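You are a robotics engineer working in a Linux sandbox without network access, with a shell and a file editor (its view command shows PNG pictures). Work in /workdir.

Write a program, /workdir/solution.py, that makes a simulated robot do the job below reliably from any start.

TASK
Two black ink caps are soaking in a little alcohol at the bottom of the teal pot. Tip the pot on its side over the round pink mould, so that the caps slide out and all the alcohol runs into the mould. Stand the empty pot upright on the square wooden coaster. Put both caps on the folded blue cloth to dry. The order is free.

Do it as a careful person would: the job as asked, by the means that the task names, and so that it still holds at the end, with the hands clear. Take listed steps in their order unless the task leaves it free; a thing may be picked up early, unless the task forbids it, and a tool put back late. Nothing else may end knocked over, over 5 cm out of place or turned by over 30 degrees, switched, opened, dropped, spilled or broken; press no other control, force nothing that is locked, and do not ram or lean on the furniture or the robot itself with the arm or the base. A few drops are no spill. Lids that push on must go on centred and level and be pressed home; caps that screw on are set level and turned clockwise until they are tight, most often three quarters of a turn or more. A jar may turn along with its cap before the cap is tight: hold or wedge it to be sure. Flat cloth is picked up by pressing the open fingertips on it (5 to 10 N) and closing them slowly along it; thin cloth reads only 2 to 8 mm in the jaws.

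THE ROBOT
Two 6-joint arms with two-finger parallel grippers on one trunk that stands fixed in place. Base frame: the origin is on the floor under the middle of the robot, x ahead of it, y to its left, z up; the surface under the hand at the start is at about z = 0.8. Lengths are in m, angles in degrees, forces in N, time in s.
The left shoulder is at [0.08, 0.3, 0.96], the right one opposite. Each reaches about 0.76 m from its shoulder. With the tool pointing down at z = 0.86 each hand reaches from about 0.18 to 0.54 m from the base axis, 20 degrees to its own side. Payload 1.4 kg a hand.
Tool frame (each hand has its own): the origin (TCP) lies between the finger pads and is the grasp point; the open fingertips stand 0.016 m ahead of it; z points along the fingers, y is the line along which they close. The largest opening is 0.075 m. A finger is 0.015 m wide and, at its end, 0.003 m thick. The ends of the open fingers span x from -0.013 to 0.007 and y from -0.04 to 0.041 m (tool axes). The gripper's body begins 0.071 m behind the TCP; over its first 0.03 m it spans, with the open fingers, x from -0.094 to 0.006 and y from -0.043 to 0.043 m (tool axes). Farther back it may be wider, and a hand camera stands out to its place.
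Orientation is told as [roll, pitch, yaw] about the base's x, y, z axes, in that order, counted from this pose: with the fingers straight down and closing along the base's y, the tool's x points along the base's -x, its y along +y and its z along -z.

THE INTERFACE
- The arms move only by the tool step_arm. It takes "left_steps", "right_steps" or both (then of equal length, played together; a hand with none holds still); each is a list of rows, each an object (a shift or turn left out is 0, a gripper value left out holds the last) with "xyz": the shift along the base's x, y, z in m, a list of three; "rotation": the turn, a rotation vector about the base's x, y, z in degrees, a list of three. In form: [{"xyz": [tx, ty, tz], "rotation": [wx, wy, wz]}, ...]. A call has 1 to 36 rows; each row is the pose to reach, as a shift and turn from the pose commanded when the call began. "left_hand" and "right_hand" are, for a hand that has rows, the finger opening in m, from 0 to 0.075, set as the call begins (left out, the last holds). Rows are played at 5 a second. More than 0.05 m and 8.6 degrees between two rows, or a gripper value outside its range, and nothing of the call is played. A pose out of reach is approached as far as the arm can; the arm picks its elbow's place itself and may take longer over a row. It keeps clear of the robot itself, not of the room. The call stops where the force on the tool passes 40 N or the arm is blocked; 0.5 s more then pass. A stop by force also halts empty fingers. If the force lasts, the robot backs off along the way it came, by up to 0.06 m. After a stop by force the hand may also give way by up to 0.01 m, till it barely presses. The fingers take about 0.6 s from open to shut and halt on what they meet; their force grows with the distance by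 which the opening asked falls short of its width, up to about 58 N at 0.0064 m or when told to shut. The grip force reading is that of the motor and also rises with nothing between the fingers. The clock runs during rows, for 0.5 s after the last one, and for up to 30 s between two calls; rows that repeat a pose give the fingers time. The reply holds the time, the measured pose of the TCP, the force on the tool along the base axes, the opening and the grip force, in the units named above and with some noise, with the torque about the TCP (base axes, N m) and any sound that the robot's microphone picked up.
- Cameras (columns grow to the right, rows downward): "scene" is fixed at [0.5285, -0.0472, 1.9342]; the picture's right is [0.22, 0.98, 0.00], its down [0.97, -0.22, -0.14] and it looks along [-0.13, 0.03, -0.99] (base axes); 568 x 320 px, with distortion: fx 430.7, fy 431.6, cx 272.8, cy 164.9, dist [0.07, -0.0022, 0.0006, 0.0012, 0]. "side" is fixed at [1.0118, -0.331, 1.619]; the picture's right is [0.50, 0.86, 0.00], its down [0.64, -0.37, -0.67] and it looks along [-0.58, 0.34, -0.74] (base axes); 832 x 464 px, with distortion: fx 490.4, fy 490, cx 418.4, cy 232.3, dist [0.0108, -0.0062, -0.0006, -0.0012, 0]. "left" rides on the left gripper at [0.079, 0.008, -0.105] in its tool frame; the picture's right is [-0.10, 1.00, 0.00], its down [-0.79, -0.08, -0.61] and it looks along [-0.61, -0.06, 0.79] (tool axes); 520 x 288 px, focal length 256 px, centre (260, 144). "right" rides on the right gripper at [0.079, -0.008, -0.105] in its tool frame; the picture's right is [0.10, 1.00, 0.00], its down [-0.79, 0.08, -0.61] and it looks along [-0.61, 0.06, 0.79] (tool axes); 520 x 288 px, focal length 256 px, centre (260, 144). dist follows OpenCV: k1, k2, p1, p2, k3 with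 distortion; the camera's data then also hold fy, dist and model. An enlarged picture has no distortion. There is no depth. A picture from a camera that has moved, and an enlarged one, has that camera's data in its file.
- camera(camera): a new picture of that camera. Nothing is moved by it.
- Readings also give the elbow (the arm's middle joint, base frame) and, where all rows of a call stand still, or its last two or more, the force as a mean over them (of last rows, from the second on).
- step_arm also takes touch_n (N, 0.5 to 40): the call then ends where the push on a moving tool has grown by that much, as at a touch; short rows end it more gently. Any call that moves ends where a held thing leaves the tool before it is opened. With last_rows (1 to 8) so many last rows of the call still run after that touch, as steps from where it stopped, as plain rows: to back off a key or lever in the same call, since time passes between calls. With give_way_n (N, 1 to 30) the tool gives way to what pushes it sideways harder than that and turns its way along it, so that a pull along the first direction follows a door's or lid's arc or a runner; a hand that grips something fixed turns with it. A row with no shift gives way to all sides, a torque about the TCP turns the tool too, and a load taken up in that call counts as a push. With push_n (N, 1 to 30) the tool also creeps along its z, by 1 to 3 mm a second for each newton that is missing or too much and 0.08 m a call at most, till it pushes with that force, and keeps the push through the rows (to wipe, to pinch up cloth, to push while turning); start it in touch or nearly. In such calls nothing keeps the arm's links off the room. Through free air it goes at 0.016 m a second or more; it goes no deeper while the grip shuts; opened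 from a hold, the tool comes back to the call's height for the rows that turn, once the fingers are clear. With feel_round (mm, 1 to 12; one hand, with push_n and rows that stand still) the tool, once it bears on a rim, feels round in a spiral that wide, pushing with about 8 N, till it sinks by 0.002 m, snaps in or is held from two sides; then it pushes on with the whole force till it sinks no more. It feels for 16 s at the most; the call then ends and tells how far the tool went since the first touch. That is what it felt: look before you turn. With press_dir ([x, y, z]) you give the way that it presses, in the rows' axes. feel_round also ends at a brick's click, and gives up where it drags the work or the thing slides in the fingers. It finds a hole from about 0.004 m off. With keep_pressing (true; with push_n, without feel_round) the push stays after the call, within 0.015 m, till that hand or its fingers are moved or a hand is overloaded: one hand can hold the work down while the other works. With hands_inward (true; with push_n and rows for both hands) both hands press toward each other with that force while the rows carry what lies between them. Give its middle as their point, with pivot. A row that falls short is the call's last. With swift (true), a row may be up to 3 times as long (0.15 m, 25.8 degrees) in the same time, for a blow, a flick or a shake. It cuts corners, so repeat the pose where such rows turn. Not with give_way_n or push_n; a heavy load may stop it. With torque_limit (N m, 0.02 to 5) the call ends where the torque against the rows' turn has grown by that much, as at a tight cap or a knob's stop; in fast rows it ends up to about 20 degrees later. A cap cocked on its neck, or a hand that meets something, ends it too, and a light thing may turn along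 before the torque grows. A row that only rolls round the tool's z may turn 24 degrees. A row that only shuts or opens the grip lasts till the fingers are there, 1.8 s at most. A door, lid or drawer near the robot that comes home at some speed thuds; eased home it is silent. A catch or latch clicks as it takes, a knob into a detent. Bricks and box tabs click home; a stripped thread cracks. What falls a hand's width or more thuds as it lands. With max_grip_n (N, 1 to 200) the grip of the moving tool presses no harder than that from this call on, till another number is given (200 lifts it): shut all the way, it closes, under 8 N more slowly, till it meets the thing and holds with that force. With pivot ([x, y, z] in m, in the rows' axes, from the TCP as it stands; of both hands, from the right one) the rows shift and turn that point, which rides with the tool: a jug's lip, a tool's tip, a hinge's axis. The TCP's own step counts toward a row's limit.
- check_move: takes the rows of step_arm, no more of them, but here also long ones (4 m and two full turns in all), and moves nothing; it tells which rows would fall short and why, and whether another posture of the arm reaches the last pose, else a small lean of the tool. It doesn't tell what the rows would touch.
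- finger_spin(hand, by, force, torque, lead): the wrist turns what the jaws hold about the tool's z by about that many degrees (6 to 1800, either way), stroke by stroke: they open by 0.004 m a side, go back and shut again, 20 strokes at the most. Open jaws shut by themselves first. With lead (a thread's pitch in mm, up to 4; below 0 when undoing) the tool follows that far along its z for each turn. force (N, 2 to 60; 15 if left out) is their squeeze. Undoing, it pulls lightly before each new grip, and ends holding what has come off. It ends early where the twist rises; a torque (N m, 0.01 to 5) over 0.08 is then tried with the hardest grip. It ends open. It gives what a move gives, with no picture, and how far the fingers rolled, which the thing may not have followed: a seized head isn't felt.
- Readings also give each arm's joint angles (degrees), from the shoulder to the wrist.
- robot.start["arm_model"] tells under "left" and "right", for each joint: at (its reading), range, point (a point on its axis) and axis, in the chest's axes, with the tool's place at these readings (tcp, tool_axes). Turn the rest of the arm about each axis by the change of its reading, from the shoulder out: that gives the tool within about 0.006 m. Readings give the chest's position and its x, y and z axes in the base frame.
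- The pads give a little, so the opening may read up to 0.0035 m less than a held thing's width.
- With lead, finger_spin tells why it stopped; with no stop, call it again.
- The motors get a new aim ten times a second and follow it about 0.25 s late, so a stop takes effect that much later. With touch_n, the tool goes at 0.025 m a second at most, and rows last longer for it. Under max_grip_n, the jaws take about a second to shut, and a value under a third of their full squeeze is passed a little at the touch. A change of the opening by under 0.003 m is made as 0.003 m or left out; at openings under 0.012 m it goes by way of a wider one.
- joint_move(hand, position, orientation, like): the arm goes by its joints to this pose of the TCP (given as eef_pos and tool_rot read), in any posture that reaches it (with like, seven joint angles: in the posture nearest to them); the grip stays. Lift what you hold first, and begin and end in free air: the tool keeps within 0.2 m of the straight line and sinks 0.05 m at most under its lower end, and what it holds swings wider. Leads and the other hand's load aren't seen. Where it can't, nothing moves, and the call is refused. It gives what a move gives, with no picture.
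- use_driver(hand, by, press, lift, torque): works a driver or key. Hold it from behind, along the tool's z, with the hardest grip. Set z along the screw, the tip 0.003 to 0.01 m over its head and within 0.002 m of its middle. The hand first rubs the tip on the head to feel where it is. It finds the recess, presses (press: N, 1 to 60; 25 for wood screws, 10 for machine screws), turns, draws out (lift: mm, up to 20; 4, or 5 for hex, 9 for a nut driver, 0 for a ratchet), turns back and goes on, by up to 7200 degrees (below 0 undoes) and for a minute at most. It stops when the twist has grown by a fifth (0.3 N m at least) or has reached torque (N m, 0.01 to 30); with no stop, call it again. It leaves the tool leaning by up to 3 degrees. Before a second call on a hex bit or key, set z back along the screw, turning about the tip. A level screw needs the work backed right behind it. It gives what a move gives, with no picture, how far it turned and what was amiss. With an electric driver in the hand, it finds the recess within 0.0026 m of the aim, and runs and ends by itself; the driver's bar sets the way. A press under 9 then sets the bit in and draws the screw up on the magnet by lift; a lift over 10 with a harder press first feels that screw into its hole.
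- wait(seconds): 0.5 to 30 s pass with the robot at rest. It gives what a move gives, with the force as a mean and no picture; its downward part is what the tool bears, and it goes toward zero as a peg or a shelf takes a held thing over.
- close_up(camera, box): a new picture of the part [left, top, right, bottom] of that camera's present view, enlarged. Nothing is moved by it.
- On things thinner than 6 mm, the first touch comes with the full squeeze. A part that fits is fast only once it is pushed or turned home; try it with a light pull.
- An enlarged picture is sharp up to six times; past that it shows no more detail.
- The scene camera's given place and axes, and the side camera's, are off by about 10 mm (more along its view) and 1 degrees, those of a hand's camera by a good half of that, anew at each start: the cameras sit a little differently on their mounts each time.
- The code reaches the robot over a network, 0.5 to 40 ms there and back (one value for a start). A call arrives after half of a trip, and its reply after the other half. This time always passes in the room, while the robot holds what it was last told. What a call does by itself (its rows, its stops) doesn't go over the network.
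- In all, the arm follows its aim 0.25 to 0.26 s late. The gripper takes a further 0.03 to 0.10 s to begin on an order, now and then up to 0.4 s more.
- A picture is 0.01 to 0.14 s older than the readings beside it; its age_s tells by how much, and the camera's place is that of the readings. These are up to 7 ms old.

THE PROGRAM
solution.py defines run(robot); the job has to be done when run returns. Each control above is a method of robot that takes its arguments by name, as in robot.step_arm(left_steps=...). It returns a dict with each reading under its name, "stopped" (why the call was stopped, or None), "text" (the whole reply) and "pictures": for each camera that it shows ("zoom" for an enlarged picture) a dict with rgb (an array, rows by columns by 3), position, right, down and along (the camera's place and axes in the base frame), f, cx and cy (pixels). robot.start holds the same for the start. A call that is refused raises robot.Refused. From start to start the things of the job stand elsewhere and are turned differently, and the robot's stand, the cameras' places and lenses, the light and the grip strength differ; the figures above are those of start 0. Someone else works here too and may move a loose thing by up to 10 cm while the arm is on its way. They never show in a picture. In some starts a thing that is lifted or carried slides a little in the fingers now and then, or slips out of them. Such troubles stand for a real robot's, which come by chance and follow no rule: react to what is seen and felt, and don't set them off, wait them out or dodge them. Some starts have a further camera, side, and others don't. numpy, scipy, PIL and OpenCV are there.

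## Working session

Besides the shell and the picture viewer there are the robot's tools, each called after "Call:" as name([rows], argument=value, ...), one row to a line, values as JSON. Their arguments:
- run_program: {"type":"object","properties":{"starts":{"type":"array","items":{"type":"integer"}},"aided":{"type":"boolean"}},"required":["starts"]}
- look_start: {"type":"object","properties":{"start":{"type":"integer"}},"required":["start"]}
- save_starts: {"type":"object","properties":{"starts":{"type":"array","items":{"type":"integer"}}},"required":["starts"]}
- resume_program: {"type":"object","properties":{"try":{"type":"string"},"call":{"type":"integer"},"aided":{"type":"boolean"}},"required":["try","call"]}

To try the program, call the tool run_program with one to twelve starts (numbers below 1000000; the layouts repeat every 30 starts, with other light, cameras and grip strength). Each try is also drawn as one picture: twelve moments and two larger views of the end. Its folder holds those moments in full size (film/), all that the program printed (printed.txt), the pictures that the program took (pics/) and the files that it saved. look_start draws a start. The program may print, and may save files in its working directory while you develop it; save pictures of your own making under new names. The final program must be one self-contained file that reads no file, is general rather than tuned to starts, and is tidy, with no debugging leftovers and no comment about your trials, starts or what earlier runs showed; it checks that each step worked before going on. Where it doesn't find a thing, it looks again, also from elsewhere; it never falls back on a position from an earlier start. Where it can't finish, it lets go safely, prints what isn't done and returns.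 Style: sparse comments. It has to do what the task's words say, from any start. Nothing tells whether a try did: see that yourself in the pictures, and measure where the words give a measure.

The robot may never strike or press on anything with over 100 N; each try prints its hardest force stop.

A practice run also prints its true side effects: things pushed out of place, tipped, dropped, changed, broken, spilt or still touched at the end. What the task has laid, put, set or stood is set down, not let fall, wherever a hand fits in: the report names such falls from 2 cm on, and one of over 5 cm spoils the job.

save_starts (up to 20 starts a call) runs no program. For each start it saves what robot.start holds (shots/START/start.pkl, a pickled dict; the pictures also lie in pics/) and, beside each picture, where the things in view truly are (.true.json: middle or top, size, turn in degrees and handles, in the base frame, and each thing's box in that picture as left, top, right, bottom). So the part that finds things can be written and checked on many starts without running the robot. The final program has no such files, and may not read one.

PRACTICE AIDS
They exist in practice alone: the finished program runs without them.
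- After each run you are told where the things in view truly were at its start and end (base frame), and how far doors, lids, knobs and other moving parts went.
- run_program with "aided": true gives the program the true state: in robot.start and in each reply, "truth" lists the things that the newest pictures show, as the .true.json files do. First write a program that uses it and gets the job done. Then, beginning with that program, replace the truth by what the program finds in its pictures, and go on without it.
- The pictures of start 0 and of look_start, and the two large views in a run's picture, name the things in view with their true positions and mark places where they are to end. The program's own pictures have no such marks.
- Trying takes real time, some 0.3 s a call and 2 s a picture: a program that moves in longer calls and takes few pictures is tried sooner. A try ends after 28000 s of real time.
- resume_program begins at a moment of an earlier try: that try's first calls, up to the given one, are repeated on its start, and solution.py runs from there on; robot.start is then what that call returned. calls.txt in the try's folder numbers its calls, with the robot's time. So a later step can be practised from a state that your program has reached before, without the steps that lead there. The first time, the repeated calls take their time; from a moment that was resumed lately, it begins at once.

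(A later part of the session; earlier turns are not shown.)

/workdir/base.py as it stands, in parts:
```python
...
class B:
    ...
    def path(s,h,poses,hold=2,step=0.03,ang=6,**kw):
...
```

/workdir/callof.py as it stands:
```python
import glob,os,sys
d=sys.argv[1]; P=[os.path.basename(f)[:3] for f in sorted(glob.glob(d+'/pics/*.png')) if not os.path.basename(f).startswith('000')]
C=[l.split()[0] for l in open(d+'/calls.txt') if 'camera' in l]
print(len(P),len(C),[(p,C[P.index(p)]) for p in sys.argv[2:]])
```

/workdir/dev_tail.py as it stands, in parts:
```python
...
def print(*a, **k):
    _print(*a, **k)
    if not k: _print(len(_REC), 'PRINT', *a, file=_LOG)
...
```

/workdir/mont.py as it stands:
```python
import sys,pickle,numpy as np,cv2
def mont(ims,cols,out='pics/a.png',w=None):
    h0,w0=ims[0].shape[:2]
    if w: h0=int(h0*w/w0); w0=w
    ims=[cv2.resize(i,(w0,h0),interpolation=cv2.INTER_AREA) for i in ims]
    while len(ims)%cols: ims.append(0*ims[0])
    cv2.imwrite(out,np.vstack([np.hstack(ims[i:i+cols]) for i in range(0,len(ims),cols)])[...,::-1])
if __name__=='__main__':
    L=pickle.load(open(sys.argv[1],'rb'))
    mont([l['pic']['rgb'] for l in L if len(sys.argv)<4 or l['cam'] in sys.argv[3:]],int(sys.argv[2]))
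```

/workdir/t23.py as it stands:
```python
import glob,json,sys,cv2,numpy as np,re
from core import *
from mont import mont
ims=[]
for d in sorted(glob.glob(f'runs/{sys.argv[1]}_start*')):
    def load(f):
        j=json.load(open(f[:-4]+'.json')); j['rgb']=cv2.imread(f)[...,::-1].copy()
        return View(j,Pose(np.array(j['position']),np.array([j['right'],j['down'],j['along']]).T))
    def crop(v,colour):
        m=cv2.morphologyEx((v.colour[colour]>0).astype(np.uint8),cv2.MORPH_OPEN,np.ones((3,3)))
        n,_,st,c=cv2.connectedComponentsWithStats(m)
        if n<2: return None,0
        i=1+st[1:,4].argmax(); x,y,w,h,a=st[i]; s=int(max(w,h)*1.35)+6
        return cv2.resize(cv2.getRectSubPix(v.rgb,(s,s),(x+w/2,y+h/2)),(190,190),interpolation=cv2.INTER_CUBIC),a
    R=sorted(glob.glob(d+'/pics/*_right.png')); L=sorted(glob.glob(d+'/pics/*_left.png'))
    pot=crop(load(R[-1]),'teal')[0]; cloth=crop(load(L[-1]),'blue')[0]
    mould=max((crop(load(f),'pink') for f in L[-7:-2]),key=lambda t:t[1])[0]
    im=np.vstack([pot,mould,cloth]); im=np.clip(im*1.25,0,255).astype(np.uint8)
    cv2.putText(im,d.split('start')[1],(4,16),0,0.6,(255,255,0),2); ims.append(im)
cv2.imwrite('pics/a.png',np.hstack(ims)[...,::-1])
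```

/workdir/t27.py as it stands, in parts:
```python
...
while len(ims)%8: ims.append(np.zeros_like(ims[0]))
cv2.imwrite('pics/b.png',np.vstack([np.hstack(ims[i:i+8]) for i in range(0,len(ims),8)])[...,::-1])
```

Call:
run_program(starts=[210,211,212,213,214,215,216,217,218,219])

```text
start 210: the program ran to its end; ended at 413 s after 264 calls; force stops 0; side effects: none; picture: runs/056_start210/film.png
truly, at the start (base frame, m): tool pot middle [0.53, -0.05, 0.837], turned -90.0 degrees; coaster mould middle [0.466, 0.088, 0.807], turned -92.0 degrees; wooden coaster middle [0.565, -0.3, 0.806], turned 6.0 degrees; folded cleaning cloth middle [0.468, 0.376, 0.81], turned -128.0 degrees; ink bottle cap middle [0.53, -0.037, 0.821], turned -90.0 degrees; ink bottle cap middle [0.665, -0.346, 0.873], turned -86.0 degrees; white ink bottle middle [0.665, -0.346, 0.843], turned -86.0 degrees; mixing cup middle [0.665, 0.37, 0.833], turned -94.0 degrees; ink bottle cap middle [0.661, -0.401, 0.873], turned -71.0 degrees; teal ink bottle middle [0.661, -0.401, 0.843], turned -71.0 degrees; ink bottle cap middle [0.661, -0.458, 0.873], turned -70.0 degrees; blue ink bottle middle [0.661, -0.458, 0.843], turned -70.0 degrees; mixing cup middle [0.675, 0.455, 0.833], turned -108.0 degrees; ink bottle cap middle [0.663, -0.519, 0.873], turned -89.0 degrees; purple ink bottle middle [0.663, -0.519, 0.843], turned -89.0 degrees; red ink bottle middle [0.747, -0.373, 0.843], turned -89.0 degrees
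truly, at the end (base frame, m): tool pot middle [0.562, -0.291, 0.849], turned -120.0 degrees; coaster mould middle [0.463, 0.087, 0.807], turned -93.0 degrees; wooden coaster middle [0.565, -0.3, 0.806], turned 6.0 degrees; ink bottle cap middle [0.47, 0.339, 0.829], turned -44.0 degrees; folded cleaning cloth middle [0.468, 0.376, 0.81], turned -128.0 degrees; ink bottle cap middle [0.477, 0.389, 0.829], turned -144.0 degrees; ink bottle cap middle [0.661, -0.458, 0.873], turned -70.0 degrees; ink bottle cap middle [0.661, -0.401, 0.873], turned -71.0 degrees; ink bottle cap middle [0.663, -0.519, 0.873], turned -89.0 degrees; blue ink bottle middle [0.661, -0.458, 0.843], turned -70.0 degrees; mixing cup middle [0.665, 0.37, 0.833], turned -94.0 degrees; mixing cup middle [0.675, 0.455, 0.833], turned -108.0 degrees; teal ink bottle middle [0.661, -0.401, 0.843], turned -71.0 degrees; ink bottle cap middle [0.665, -0.346, 0.873], turned -86.0 degrees; ink bottle cap middle [0.662, -0.576, 0.873], turned -106.0 degrees; purple ink bottle middle [0.663, -0.519, 0.843], turned -89.0 degrees
truly, parts that move: drive socket turns from 0 (shut) to 360 (open) degrees: 0 at the start, 0 to 0 on the way, 0 at the end; turner switch turns from -12 (shut) to 12 (open) degrees: -12 at the start, -12 to -12 on the way, -12 at the end
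Done.

start 211: the program ran to its end; ended at 417 s after 264 calls; force stops 0; side effects: none; picture: runs/056_start211/film.png
truly, at the start (base frame, m): tool pot middle [0.43, -0.05, 0.837], turned -90.0 degrees; coaster mould middle [0.411, 0.06, 0.807], turned -178.0 degrees; wooden coaster middle [0.444, -0.211, 0.806], turned 172.0 degrees; ink bottle cap middle [0.43, -0.063, 0.821], turned -90.0 degrees; folded cleaning cloth middle [0.38, 0.387, 0.81], turned -47.0 degrees; ink bottle cap middle [0.565, -0.346, 0.873], turned -86.0 degrees; white ink bottle middle [0.565, -0.346, 0.843], turned -86.0 degrees; ink bottle cap middle [0.561, -0.401, 0.873], turned -71.0 degrees; mixing cup middle [0.565, 0.37, 0.833], turned -94.0 degrees; teal ink bottle middle [0.561, -0.401, 0.843], turned -71.0 degrees; ink bottle cap middle [0.561, -0.458, 0.873], turned -70.0 degrees; blue ink bottle middle [0.561, -0.458, 0.843], turned -70.0 degrees; mixing cup middle [0.575, 0.455, 0.833], turned -108.0 degrees; red ink bottle middle [0.647, -0.373, 0.843], turned -89.0 degrees; ink bottle cap middle [0.563, -0.519, 0.873], turned -89.0 degrees; ink bottle cap middle [0.646, -0.429, 0.873], turned -69.0 degrees
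truly, at the end (base frame, m): tool pot middle [0.448, -0.204, 0.849], turned -131.0 degrees; coaster mould middle [0.411, 0.06, 0.807], turned -178.0 degrees; wooden coaster middle [0.444, -0.211, 0.806], turned 172.0 degrees; ink bottle cap middle [0.376, 0.408, 0.829], turned 137.0 degrees; folded cleaning cloth middle [0.38, 0.387, 0.81], turned -47.0 degrees; ink bottle cap middle [0.386, 0.354, 0.829], turned 177.0 degrees; ink bottle cap middle [0.561, -0.458, 0.873], turned -70.0 degrees; ink bottle cap middle [0.561, -0.401, 0.873], turned -71.0 degrees; ink bottle cap middle [0.563, -0.519, 0.873], turned -89.0 degrees; blue ink bottle middle [0.561, -0.458, 0.843], turned -70.0 degrees; ink bottle cap middle [0.565, -0.346, 0.873], turned -86.0 degrees; teal ink bottle middle [0.561, -0.401, 0.843], turned -71.0 degrees; ink bottle cap middle [0.562, -0.576, 0.873], turned -106.0 degrees; purple ink bottle middle [0.563, -0.519, 0.843], turned -89.0 degrees; white ink bottle middle [0.565, -0.346, 0.843], turned -86.0 degrees; mixing cup middle [0.575, 0.455, 0.833], turned -108.0 degrees
truly, parts that move: drive socket turns from 0 (shut) to 360 (open) degrees: 0 at the start, 0 to 0 on the way, 0 at the end; turner switch turns from -12 (shut) to 12 (open) degrees: -12 at the start, -12 to -12 on the way, -12 at the end
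Done.

start 212: the program ran to its end; ended at 402 s after 258 calls; force stops 0; side effects: none; picture: runs/056_start212/film.png
truly, at the start (base frame, m): tool pot middle [0.48, -0.05, 0.837], turned -90.0 degrees; coaster mould middle [0.403, 0.089, 0.807], turned -5.0 degrees; wooden coaster middle [0.483, -0.204, 0.806], turned -1.0 degrees; ink bottle cap middle [0.48, -0.063, 0.821], turned -90.0 degrees; folded cleaning cloth middle [0.407, 0.316, 0.81], turned -1.0 degrees; ink bottle cap middle [0.48, -0.037, 0.821], turned -90.0 degrees; ink bottle cap middle [0.615, -0.346, 0.873], turned -86.0 degrees; white ink bottle middle [0.615, -0.346, 0.843], turned -86.0 degrees; mixing cup middle [0.615, 0.37, 0.833], turned -94.0 degrees; ink bottle cap middle [0.611, -0.401, 0.873], turned -71.0 degrees; teal ink bottle middle [0.611, -0.401, 0.843], turned -71.0 degrees; ink bottle cap middle [0.611, -0.458, 0.873], turned -70.0 degrees; blue ink bottle middle [0.611, -0.458, 0.843], turned -70.0 degrees; mixing cup middle [0.625, 0.455, 0.833], turned -108.0 degrees; ink bottle cap middle [0.613, -0.519, 0.873], turned -89.0 degrees; red ink bottle middle [0.697, -0.373, 0.843], turned -89.0 degrees
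truly, at the end (base frame, m): tool pot middle [0.486, -0.202, 0.849], turned -110.0 degrees; coaster mould middle [0.403, 0.09, 0.807], turned -5.0 degrees; wooden coaster middle [0.483, -0.204, 0.806], turned -1.0 degrees; ink bottle cap middle [0.394, 0.284, 0.829], turned 54.0 degrees; folded cleaning cloth middle [0.406, 0.316, 0.81], turned -1.0 degrees; ink bottle cap middle [0.403, 0.335, 0.829], turned -163.0 degrees; ink bottle cap middle [0.611, -0.458, 0.873], turned -70.0 degrees; ink bottle cap middle [0.611, -0.401, 0.873], turned -71.0 degrees; ink bottle cap middle [0.613, -0.519, 0.873], turned -89.0 degrees; blue ink bottle middle [0.611, -0.458, 0.843], turned -70.0 degrees; ink bottle cap middle [0.615, -0.346, 0.873], turned -86.0 degrees; teal ink bottle middle [0.611, -0.401, 0.843], turned -71.0 degrees; ink bottle cap middle [0.612, -0.576, 0.873], turned -106.0 degrees; purple ink bottle middle [0.613, -0.519, 0.843], turned -89.0 degrees; white ink bottle middle [0.615, -0.346, 0.843], turned -86.0 degrees; mixing cup middle [0.625, 0.455, 0.833], turned -108.0 degrees
truly, parts that move: drive socket turns from 0 (shut) to 360 (open) degrees: 0 at the start, 0 to 0 on the way, 0 at the end; turner switch turns from -12 (shut) to 12 (open) degrees: -12 at the start, -12 to -12 on the way, -12 at the end
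Done.

start 213: the program ran to its end; ended at 403 s after 258 calls; force stops 0; side effects: none; picture: runs/056_start213/film.png
truly, at the start (base frame, m): tool pot middle [0.53, -0.1, 0.837], turned -90.0 degrees; coaster mould middle [0.46, 0.006, 0.807], turned -3.0 degrees; wooden coaster middle [0.475, -0.245, 0.806], turned 103.0 degrees; ink bottle cap middle [0.53, -0.113, 0.821], turned -90.0 degrees; folded cleaning cloth middle [0.477, 0.246, 0.81], turned 14.0 degrees; ink bottle cap middle [0.53, -0.087, 0.821], turned -90.0 degrees; mixing cup middle [0.665, 0.32, 0.833], turned -94.0 degrees; ink bottle cap middle [0.665, -0.396, 0.873], turned -86.0 degrees; white ink bottle middle [0.665, -0.396, 0.843], turned -86.0 degrees; ink bottle cap middle [0.661, -0.451, 0.873], turned -71.0 degrees; mixing cup middle [0.675, 0.405, 0.833], turned -108.0 degrees; teal ink bottle middle [0.661, -0.451, 0.843], turned -71.0 degrees; ink bottle cap middle [0.661, -0.508, 0.873], turned -70.0 degrees; blue ink bottle middle [0.661, -0.508, 0.843], turned -70.0 degrees; red ink bottle middle [0.747, -0.423, 0.843], turned -89.0 degrees; ink bottle cap middle [0.663, -0.569, 0.873], turned -89.0 degrees
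truly, at the end (base frame, m): tool pot middle [0.48, -0.246, 0.849], turned -97.0 degrees; coaster mould middle [0.46, 0.006, 0.807], turned -3.0 degrees; wooden coaster middle [0.475, -0.245, 0.806], turned 103.0 degrees; ink bottle cap middle [0.473, 0.272, 0.829], turned 93.0 degrees; folded cleaning cloth middle [0.477, 0.246, 0.81], turned 14.0 degrees; ink bottle cap middle [0.477, 0.217, 0.829], turned 66.0 degrees; ink bottle cap middle [0.661, -0.451, 0.873], turned -71.0 degrees; ink bottle cap middle [0.661, -0.508, 0.873], turned -70.0 degrees; ink bottle cap middle [0.665, -0.396, 0.873], turned -86.0 degrees; teal ink bottle middle [0.661, -0.451, 0.843], turned -71.0 degrees; blue ink bottle middle [0.661, -0.508, 0.843], turned -70.0 degrees; white ink bottle middle [0.665, -0.396, 0.843], turned -86.0 degrees; ink bottle cap middle [0.663, -0.569, 0.873], turned -89.0 degrees; purple ink bottle middle [0.663, -0.569, 0.843], turned -89.0 degrees; mixing cup middle [0.675, 0.405, 0.833], turned -108.0 degrees; ink bottle cap middle [0.662, -0.626, 0.873], turned -106.0 degrees
truly, parts that move: drive socket turns from 0 (shut) to 360 (open) degrees: 0 at the start, 0 to 0 on the way, 0 at the end; turner switch turns from -12 (shut) to 12 (open) degrees: -12 at the start, -12 to -12 on the way, -12 at the end
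Done.

start 214: the program ran to its end; ended at 392 s after 253 calls; force stops 0; side effects: none; picture: runs/056_start214/film.png
truly, at the start (base frame, m): tool pot middle [0.43, -0.05, 0.837], turned -90.0 degrees; coaster mould middle [0.385, 0.065, 0.807], turned -16.0 degrees; wooden coaster middle [0.382, -0.251, 0.806], turned -168.0 degrees; ink bottle cap middle [0.43, -0.063, 0.821], turned -90.0 degrees; folded cleaning cloth middle [0.354, 0.322, 0.81], turned -49.0 degrees; ink bottle cap middle [0.43, -0.037, 0.821], turned -90.0 degrees; ink bottle cap middle [0.565, -0.346, 0.873], turned -86.0 degrees; white ink bottle middle [0.565, -0.346, 0.843], turned -86.0 degrees; mixing cup middle [0.565, 0.37, 0.833], turned -94.0 degrees; ink bottle cap middle [0.561, -0.401, 0.873], turned -71.0 degrees; teal ink bottle middle [0.561, -0.401, 0.843], turned -71.0 degrees; ink bottle cap middle [0.561, -0.458, 0.873], turned -70.0 degrees; blue ink bottle middle [0.561, -0.458, 0.843], turned -70.0 degrees; mixing cup middle [0.575, 0.455, 0.833], turned -108.0 degrees; red ink bottle middle [0.647, -0.373, 0.843], turned -89.0 degrees; ink bottle cap middle [0.563, -0.519, 0.873], turned -89.0 degrees
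truly, at the end (base frame, m): tool pot middle [0.386, -0.251, 0.849], turned -80.0 degrees; coaster mould middle [0.383, 0.066, 0.807], turned -16.0 degrees; wooden coaster middle [0.382, -0.251, 0.806], turned -168.0 degrees; ink bottle cap middle [0.351, 0.343, 0.829], turned -146.0 degrees; folded cleaning cloth middle [0.354, 0.322, 0.81], turned -49.0 degrees; ink bottle cap middle [0.366, 0.29, 0.829], turned 93.0 degrees; ink bottle cap middle [0.561, -0.458, 0.873], turned -70.0 degrees; ink bottle cap middle [0.561, -0.401, 0.873], turned -71.0 degrees; ink bottle cap middle [0.563, -0.519, 0.873], turned -89.0 degrees; blue ink bottle middle [0.561, -0.458, 0.843], turned -70.0 degrees; ink bottle cap middle [0.565, -0.346, 0.873], turned -86.0 degrees; teal ink bottle middle [0.561, -0.401, 0.843], turned -71.0 degrees; purple ink bottle middle [0.563, -0.519, 0.843], turned -89.0 degrees; ink bottle cap middle [0.562, -0.576, 0.873], turned -106.0 degrees; white ink bottle middle [0.565, -0.346, 0.843], turned -86.0 degrees; mixing cup middle [0.575, 0.455, 0.833], turned -108.0 degrees
truly, parts that move: drive socket turns from 0 (shut) to 360 (open) degrees: 0 at the start, 0 to 0 on the way, 0 at the end; turner switch turns from -12 (shut) to 12 (open) degrees: -12 at the start, -12 to -12 on the way, -12 at the end
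Done.

start 215: the program ran to its end; ended at 476 s after 291 calls; force stops 0; side effects: none; picture: runs/056_start215/film.png
truly, at the start (base frame, m): tool pot middle [0.48, -0.1, 0.837], turned -90.0 degrees; coaster mould middle [0.48, 0.012, 0.807], turned 105.0 degrees; wooden coaster middle [0.415, -0.238, 0.806], turned -13.0 degrees; ink bottle cap middle [0.48, -0.113, 0.821], turned -90.0 degrees; folded cleaning cloth middle [0.381, 0.33, 0.81], turned 95.0 degrees; mixing cup middle [0.615, 0.32, 0.833], turned -94.0 degrees; ink bottle cap middle [0.615, -0.396, 0.873], turned -86.0 degrees; white ink bottle middle [0.615, -0.396, 0.843], turned -86.0 degrees; mixing cup middle [0.625, 0.405, 0.833], turned -108.0 degrees; ink bottle cap middle [0.611, -0.451, 0.873], turned -71.0 degrees; teal ink bottle middle [0.611, -0.451, 0.843], turned -71.0 degrees; ink bottle cap middle [0.611, -0.508, 0.873], turned -70.0 degrees; blue ink bottle middle [0.611, -0.508, 0.843], turned -70.0 degrees; red ink bottle middle [0.697, -0.423, 0.843], turned -89.0 degrees; ink bottle cap middle [0.613, -0.569, 0.873], turned -89.0 degrees; ink bottle cap middle [0.696, -0.479, 0.873], turned -69.0 degrees
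truly, at the end (base frame, m): tool pot middle [0.422, -0.237, 0.849], turned -97.0 degrees; coaster mould middle [0.48, 0.012, 0.807], turned 105.0 degrees; wooden coaster middle [0.415, -0.238, 0.806], turned -13.0 degrees; ink bottle cap middle [0.368, 0.352, 0.829], turned 145.0 degrees; folded cleaning cloth middle [0.381, 0.33, 0.81], turned 95.0 degrees; ink bottle cap middle [0.391, 0.301, 0.829], turned 105.0 degrees; ink bottle cap middle [0.611, -0.451, 0.873], turned -71.0 degrees; ink bottle cap middle [0.611, -0.508, 0.873], turned -70.0 degrees; ink bottle cap middle [0.615, -0.396, 0.873], turned -86.0 degrees; teal ink bottle middle [0.611, -0.451, 0.843], turned -71.0 degrees; blue ink bottle middle [0.611, -0.508, 0.843], turned -70.0 degrees; white ink bottle middle [0.615, -0.396, 0.843], turned -86.0 degrees; ink bottle cap middle [0.613, -0.569, 0.873], turned -89.0 degrees; purple ink bottle middle [0.613, -0.569, 0.843], turned -89.0 degrees; mixing cup middle [0.625, 0.405, 0.833], turned -108.0 degrees; ink bottle cap middle [0.612, -0.626, 0.873], turned -106.0 degrees
truly, parts that move: turner switch turns from -12 (shut) to 12 (open) degrees: -12 at the start, -12 to -12 on the way, -12 at the end; drive socket turns from 0 (shut) to 360 (open) degrees: 0 at the start, 0 to 0 on the way, 0 at the end
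Done.

start 216: the program ran to its end; ended at 581 s after 316 calls; force stops 0; side effects: none; picture: runs/056_start216/film.png
truly, at the start (base frame, m): tool pot middle [0.48, -0.1, 0.837], turned -90.0 degrees; coaster mould middle [0.463, 0.071, 0.807], turned -155.0 degrees; wooden coaster middle [0.432, -0.258, 0.806], turned 20.0 degrees; ink bottle cap middle [0.48, -0.113, 0.821], turned -90.0 degrees; folded cleaning cloth middle [0.409, 0.272, 0.81], turned 179.0 degrees; mixing cup middle [0.615, 0.32, 0.833], turned -94.0 degrees; ink bottle cap middle [0.615, -0.396, 0.873], turned -86.0 degrees; white ink bottle middle [0.615, -0.396, 0.843], turned -86.0 degrees; mixing cup middle [0.625, 0.405, 0.833], turned -108.0 degrees; ink bottle cap middle [0.611, -0.451, 0.873], turned -71.0 degrees; teal ink bottle middle [0.611, -0.451, 0.843], turned -71.0 degrees; ink bottle cap middle [0.611, -0.508, 0.873], turned -70.0 degrees; blue ink bottle middle [0.611, -0.508, 0.843], turned -70.0 degrees; red ink bottle middle [0.697, -0.423, 0.843], turned -89.0 degrees; ink bottle cap middle [0.613, -0.569, 0.873], turned -89.0 degrees; ink bottle cap middle [0.696, -0.479, 0.873], turned -69.0 degrees
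truly, at the end (base frame, m): tool pot middle [0.436, -0.254, 0.849], turned -138.0 degrees; coaster mould middle [0.463, 0.071, 0.807], turned -155.0 degrees; wooden coaster middle [0.432, -0.258, 0.806], turned 20.0 degrees; ink bottle cap middle [0.407, 0.294, 0.829], turned -104.0 degrees; folded cleaning cloth middle [0.409, 0.272, 0.81], turned 179.0 degrees; ink bottle cap middle [0.418, 0.241, 0.837], turned -59.0 degrees; ink bottle cap middle [0.611, -0.451, 0.873], turned -71.0 degrees; ink bottle cap middle [0.611, -0.508, 0.873], turned -70.0 degrees; ink bottle cap middle [0.615, -0.396, 0.873], turned -86.0 degrees; teal ink bottle middle [0.611, -0.451, 0.843], turned -71.0 degrees; blue ink bottle middle [0.611, -0.508, 0.843], turned -70.0 degrees; white ink bottle middle [0.615, -0.396, 0.843], turned -86.0 degrees; ink bottle cap middle [0.613, -0.569, 0.873], turned -89.0 degrees; purple ink bottle middle [0.613, -0.569, 0.843], turned -89.0 degrees; mixing cup middle [0.625, 0.405, 0.833], turned -108.0 degrees; ink bottle cap middle [0.612, -0.626, 0.873], turned -106.0 degrees
truly, parts that move: drive socket turns from 0 (shut) to 360 (open) degrees: 0 at the start, 0 to 0 on the way, 0 at the end; turner switch turns from -12 (shut) to 12 (open) degrees: -12 at the start, -12 to -12 on the way, -12 at the end
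Setback: the cap is not as it seemed.
Done.

start 217: the program ran to its end; ended at 463 s after 291 calls; force stops 0; side effects: none; picture: runs/056_start217/film.png
truly, at the start (base frame, m): tool pot middle [0.53, -0.05, 0.837], turned -90.0 degrees; coaster mould middle [0.517, 0.076, 0.807], turned 117.0 degrees; wooden coaster middle [0.53, -0.189, 0.806], turned 72.0 degrees; folded cleaning cloth middle [0.459, 0.399, 0.81], turned -13.0 degrees; ink bottle cap middle [0.53, -0.037, 0.821], turned -90.0 degrees; ink bottle cap middle [0.665, -0.346, 0.873], turned -86.0 degrees; white ink bottle middle [0.665, -0.346, 0.843], turned -86.0 degrees; mixing cup middle [0.665, 0.37, 0.833], turned -94.0 degrees; ink bottle cap middle [0.661, -0.401, 0.873], turned -71.0 degrees; teal ink bottle middle [0.661, -0.401, 0.843], turned -71.0 degrees; ink bottle cap middle [0.661, -0.458, 0.873], turned -70.0 degrees; blue ink bottle middle [0.661, -0.458, 0.843], turned -70.0 degrees; mixing cup middle [0.675, 0.455, 0.833], turned -108.0 degrees; ink bottle cap middle [0.663, -0.519, 0.873], turned -89.0 degrees; purple ink bottle middle [0.663, -0.519, 0.843], turned -89.0 degrees; red ink bottle middle [0.747, -0.373, 0.843], turned -89.0 degrees
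truly, at the end (base frame, m): tool pot middle [0.534, -0.183, 0.849], turned -109.0 degrees; coaster mould middle [0.517, 0.076, 0.807], turned 117.0 degrees; wooden coaster middle [0.53, -0.189, 0.806], turned 72.0 degrees; ink bottle cap middle [0.464, 0.432, 0.829], turned 62.0 degrees; folded cleaning cloth middle [0.46, 0.404, 0.81], turned -9.0 degrees; ink bottle cap middle [0.472, 0.364, 0.829], turned 54.0 degrees; ink bottle cap middle [0.661, -0.458, 0.873], turned -70.0 degrees; mixing cup middle [0.665, 0.37, 0.833], turned -94.0 degrees; ink bottle cap middle [0.661, -0.401, 0.873], turned -71.0 degrees; mixing cup middle [0.675, 0.455, 0.833], turned -108.0 degrees; ink bottle cap middle [0.663, -0.519, 0.873], turned -89.0 degrees; blue ink bottle middle [0.661, -0.458, 0.843], turned -70.0 degrees; teal ink bottle middle [0.661, -0.401, 0.843], turned -71.0 degrees; ink bottle cap middle [0.665, -0.346, 0.873], turned -86.0 degrees; ink bottle cap middle [0.662, -0.576, 0.873], turned -106.0 degrees; purple ink bottle middle [0.663, -0.519, 0.843], turned -89.0 degrees
truly, parts that move: drive socket turns from 0 (shut) to 360 (open) degrees: 0 at the start, 0 to 0 on the way, 0 at the end; turner switch turns from -12 (shut) to 12 (open) degrees: -12 at the start, -12 to -12 on the way, -12 at the end
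Setback: something slipped out of the left hand.
Done.

start 218: the program ran to its end; ended at 470 s after 300 calls; force stops 0; side effects: none; picture: runs/056_start218/film.png
truly, at the start (base frame, m): tool pot middle [0.53, -0.05, 0.837], turned -90.0 degrees; coaster mould middle [0.439, 0.124, 0.807], turned 11.0 degrees; wooden coaster middle [0.515, -0.288, 0.806], turned 54.0 degrees; folded cleaning cloth middle [0.48, 0.376, 0.81], turned 113.0 degrees; ink bottle cap middle [0.53, -0.037, 0.821], turned -90.0 degrees; ink bottle cap middle [0.665, -0.346, 0.873], turned -86.0 degrees; white ink bottle middle [0.665, -0.346, 0.843], turned -86.0 degrees; ink bottle cap middle [0.661, -0.401, 0.873], turned -71.0 degrees; mixing cup middle [0.665, 0.37, 0.833], turned -94.0 degrees; teal ink bottle middle [0.661, -0.401, 0.843], turned -71.0 degrees; ink bottle cap middle [0.661, -0.458, 0.873], turned -70.0 degrees; blue ink bottle middle [0.661, -0.458, 0.843], turned -70.0 degrees; mixing cup middle [0.675, 0.455, 0.833], turned -108.0 degrees; ink bottle cap middle [0.663, -0.519, 0.873], turned -89.0 degrees; purple ink bottle middle [0.663, -0.519, 0.843], turned -89.0 degrees; red ink bottle middle [0.747, -0.373, 0.843], turned -89.0 degrees
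truly, at the end (base frame, m): tool pot middle [0.523, -0.281, 0.849], turned -118.0 degrees; coaster mould middle [0.439, 0.124, 0.807], turned 11.0 degrees; wooden coaster middle [0.515, -0.288, 0.806], turned 54.0 degrees; ink bottle cap middle [0.465, 0.344, 0.829], turned -90.0 degrees; folded cleaning cloth middle [0.48, 0.376, 0.81], turned 113.0 degrees; ink bottle cap middle [0.473, 0.394, 0.829], turned 22.0 degrees; ink bottle cap middle [0.661, -0.458, 0.873], turned -70.0 degrees; ink bottle cap middle [0.661, -0.401, 0.873], turned -71.0 degrees; ink bottle cap middle [0.663, -0.519, 0.873], turned -89.0 degrees; blue ink bottle middle [0.661, -0.458, 0.843], turned -70.0 degrees; teal ink bottle middle [0.661, -0.401, 0.843], turned -71.0 degrees; ink bottle cap middle [0.665, -0.346, 0.873], turned -86.0 degrees; purple ink bottle middle [0.663, -0.519, 0.843], turned -89.0 degrees; ink bottle cap middle [0.662, -0.576, 0.873], turned -106.0 degrees; white ink bottle middle [0.665, -0.346, 0.843], turned -86.0 degrees; pink ink bottle middle [0.662, -0.576, 0.843], turned -106.0 degrees
truly, parts that move: drive socket turns from 0 (shut) to 360 (open) degrees: 0 at the start, 0 to 0 on the way, 0 at the end; turner switch turns from -12 (shut) to 12 (open) degrees: -12 at the start, -12 to -12 on the way, -12 at the end
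Done.

start 219: the program ran to its end; ended at 489 s after 293 calls; force stops 0; side effects: none; picture: runs/056_start219/film.png
truly, at the start (base frame, m): tool pot middle [0.53, -0.1, 0.837], turned -90.0 degrees; coaster mould middle [0.453, 0.027, 0.807], turned 163.0 degrees; wooden coaster middle [0.456, -0.22, 0.806], turned 153.0 degrees; ink bottle cap middle [0.53, -0.113, 0.821], turned -90.0 degrees; folded cleaning cloth middle [0.45, 0.259, 0.81], turned 103.0 degrees; ink bottle cap middle [0.53, -0.087, 0.821], turned -90.0 degrees; mixing cup middle [0.665, 0.32, 0.833], turned -94.0 degrees; ink bottle cap middle [0.665, -0.396, 0.873], turned -86.0 degrees; white ink bottle middle [0.665, -0.396, 0.843], turned -86.0 degrees; mixing cup middle [0.675, 0.405, 0.833], turned -108.0 degrees; ink bottle cap middle [0.661, -0.451, 0.873], turned -71.0 degrees; teal ink bottle middle [0.661, -0.451, 0.843], turned -71.0 degrees; ink bottle cap middle [0.661, -0.508, 0.873], turned -70.0 degrees; blue ink bottle middle [0.661, -0.508, 0.843], turned -70.0 degrees; red ink bottle middle [0.747, -0.423, 0.843], turned -89.0 degrees; purple ink bottle middle [0.663, -0.569, 0.843], turned -89.0 degrees
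truly, at the end (base frame, m): tool pot middle [0.46, -0.22, 0.849], turned -93.0 degrees; coaster mould middle [0.453, 0.028, 0.807], turned 164.0 degrees; wooden coaster middle [0.456, -0.22, 0.806], turned 153.0 degrees; ink bottle cap middle [0.46, 0.225, 0.829], turned 167.0 degrees; folded cleaning cloth middle [0.45, 0.259, 0.81], turned 103.0 degrees; ink bottle cap middle [0.444, 0.28, 0.829], turned 137.0 degrees; ink bottle cap middle [0.661, -0.451, 0.873], turned -71.0 degrees; ink bottle cap middle [0.661, -0.508, 0.873], turned -70.0 degrees; ink bottle cap middle [0.665, -0.396, 0.873], turned -86.0 degrees; teal ink bottle middle [0.661, -0.451, 0.843], turned -71.0 degrees; mixing cup middle [0.675, 0.405, 0.833], turned -108.0 degrees; blue ink bottle middle [0.661, -0.508, 0.843], turned -70.0 degrees; ink bottle cap middle [0.663, -0.569, 0.873], turned -89.0 degrees; white ink bottle middle [0.665, -0.396, 0.843], turned -86.0 degrees; mixing cup middle [0.665, 0.32, 0.833], turned -94.0 degrees; sponge middle [0.67, 0.56, 0.816]
truly, parts that move: drive socket turns from 0 (shut) to 360 (open) degrees: 0 at the start, 0 to 0 on the way, 0 at the end; turner switch turns from -12 (shut) to 12 (open) degrees: -12 at the start, -12 to -12 on the way, -12 at the end
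Done.
```

```bash
cd /workdir && python3 t23.py 056 && python3 t27.py 056; python3 - <<'EOF'
import cv2,numpy as np,glob,os
a=cv2.imread('pics/a.png'); b=cv2.imread('pics/b.png'); print(a.shape,b.shape)
fs=sorted(glob.glob('runs/056_start217/pics/*_left.png'))[-14:]
ims=[cv2.putText(cv2.resize(cv2.imread(f),(260,144)),os.path.basename(f)[:3],(5,20),0,0.6,(0,255,255),2) for f in fs]
cv2.imwrite('pics/c.png',np.vstack([np.hstack(ims[:7]),np.hstack(ims[7:])]))
EOF
```

```text
(570, 1900, 3) (708, 1888, 3)
```

View /workdir/pics/a.png

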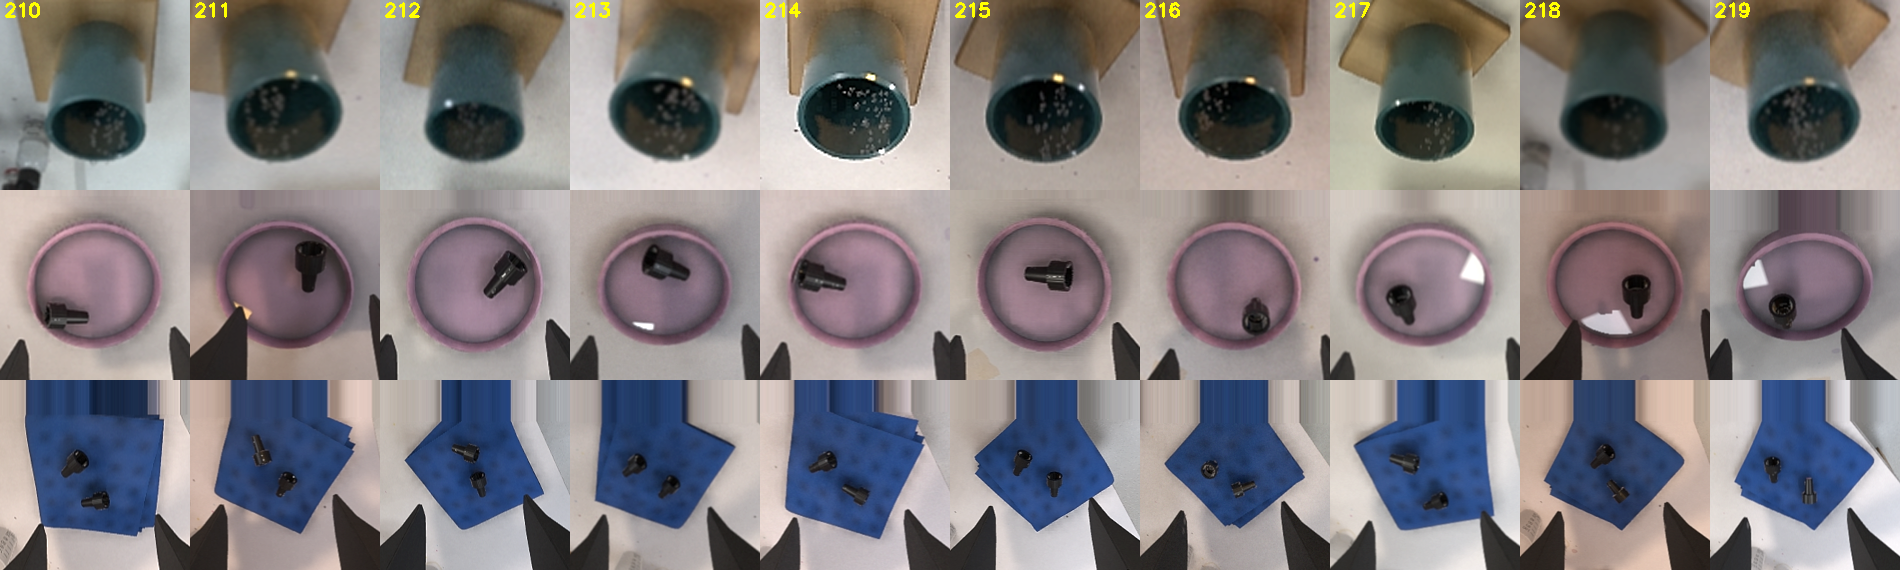

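View /workdir/pics/b.png

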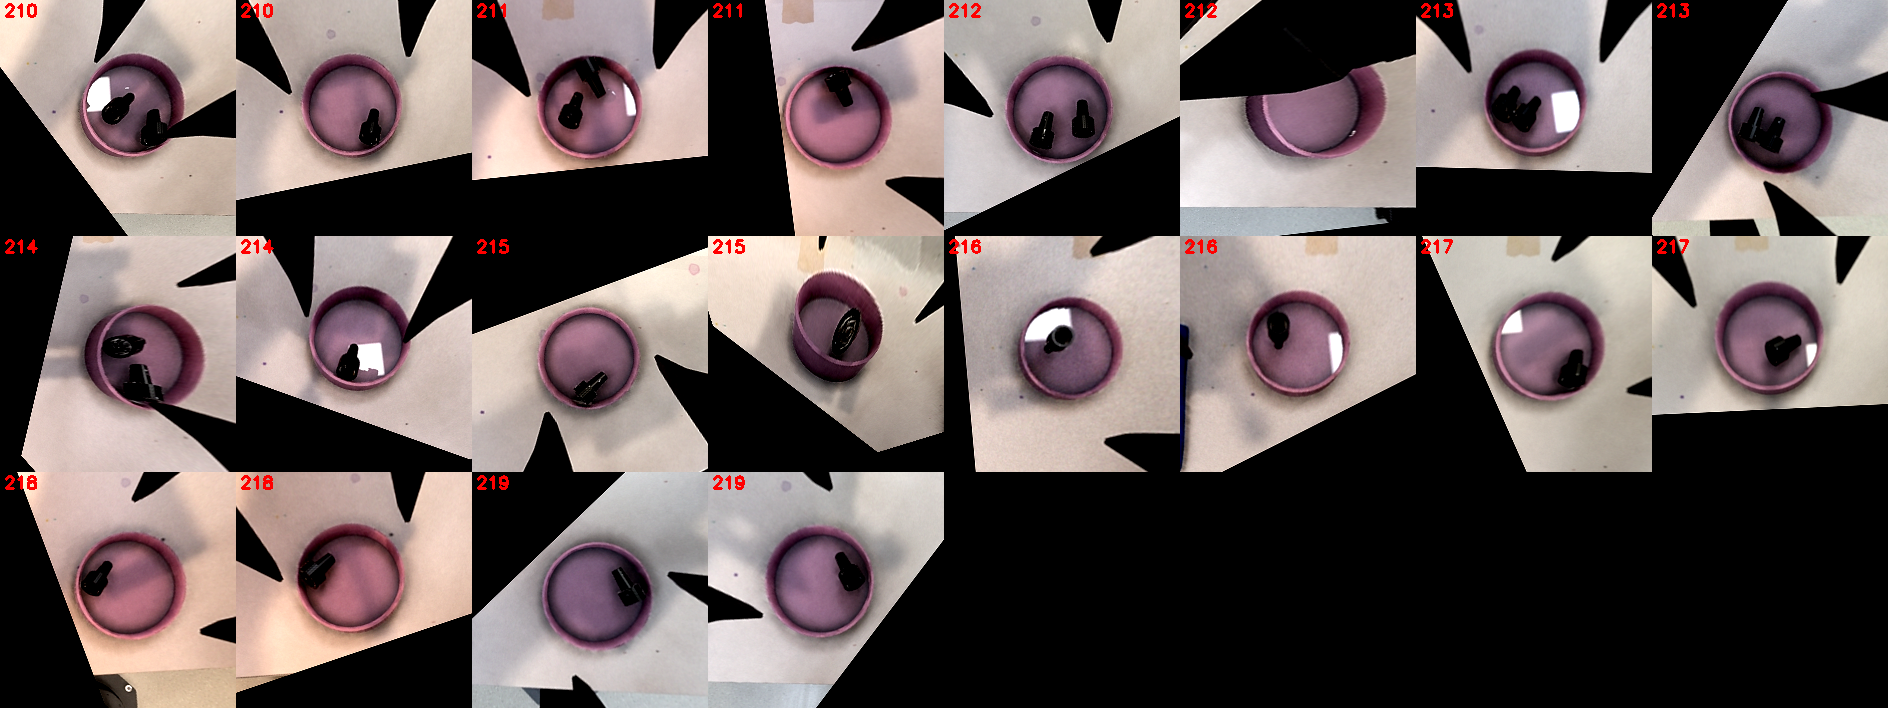

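View /workdir/pics/c.png

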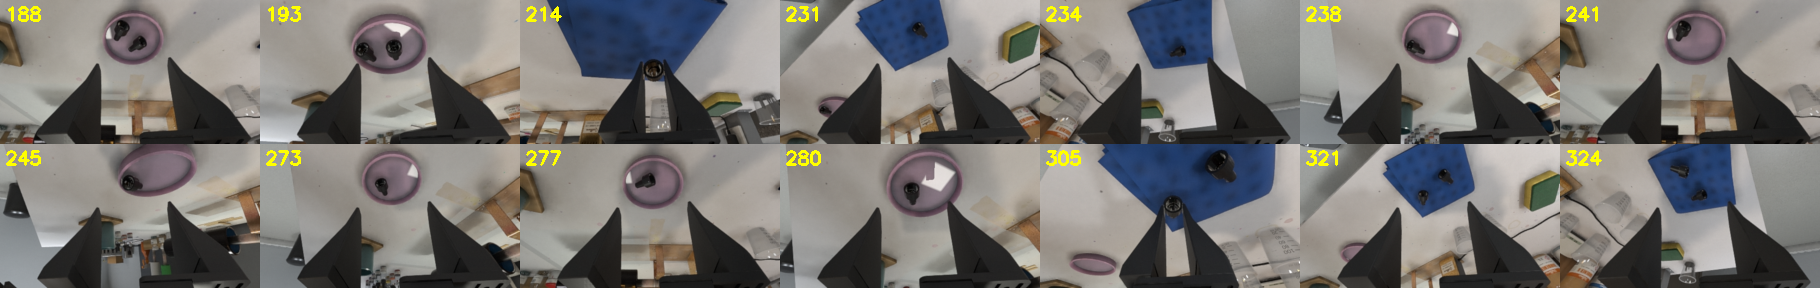

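```bash
cd /workdir && ls runs/056_start217/pics/*.png | xargs -n1 basename | sed 's/.png//' | tail -n 26 | tr '\n' ' '; echo; python3 callof.py runs/056_start217 214 231 245 273 305 321; python3 - <<'EOF'
import cv2,numpy as np,glob,os
d='runs/056_start217/pics/'
fs=[d+n+'_left.png' for n in ('214','245','305')]
cv2.imwrite('pics/c.png',np.hstack([cv2.imread(f) for f in fs]))
EOF
awk '$1>=183 && $1<=245' runs/056_start217/calls.txt | awk '{printf "%s:%s:%s ", $1,$2,substr($4,1,3)}'
```

```text
163_side 164_right 180_right 184_left 188_left 193_left 214_left 216_scene 217_side 231_left 234_left 238_left 241_left 245_left 273_left 277_left 280_left 305_left 306_scene 307_side 317_scene 318_side 321_left 324_left 327_scene 328_side 
79 79 [('214', '185'), ('231', '200'), ('245', '213'), ('273', '239'), ('305', '268'), ('321', '284')]
183:278.5:ste 184:279.6:wai 185:279.6:cam 186:279.8:cam 187:280.0:cam 188:281.6:ste 189:282.9:ste 190:284.3:ste 191:285.6:ste 192:288.0:ste 193:289.5:ste 194:291.1:ste 195:292.8:ste 196:294.6:ste 197:296.9:ste 198:299.7:ste 199:300.8:wai 200:300.8:cam 201:306.8:ste 202:307.8:wai 203:307.9:cam 204:316.7:ste 205:317.8:wai 206:317.8:cam 207:323.1:ste 208:324.1:wai 209:324.2:cam 210:330.6:ste 211:331.7:ste 212:332.7:wai 213:332.8:cam 214:335.9:ste 215:337.2:ste 216:338.6:ste 217:339.9:ste 218:341.3:ste 219:342.6:ste 220:344.0:ste 221:345.3:ste 222:346.7:ste 223:347.8:ste 224:349.0:ste 225:350.1:ste 226:351.3:ste 227:352.6:ste 228:353.8:ste 229:355.1:ste 230:356.5:ste 231:358.1:ste 232:359.6:ste 233:361.2:ste 234:362.9:ste 235:364.7:ste 236:367.2:ste 237:370.6:ste 238:371.6:wai 239:371.7:cam 240:377.1:ste 241:378.1:wai 242:378.1:cam 243:387.6:ste 244:388.6:wai 245:388.6:cam 
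```

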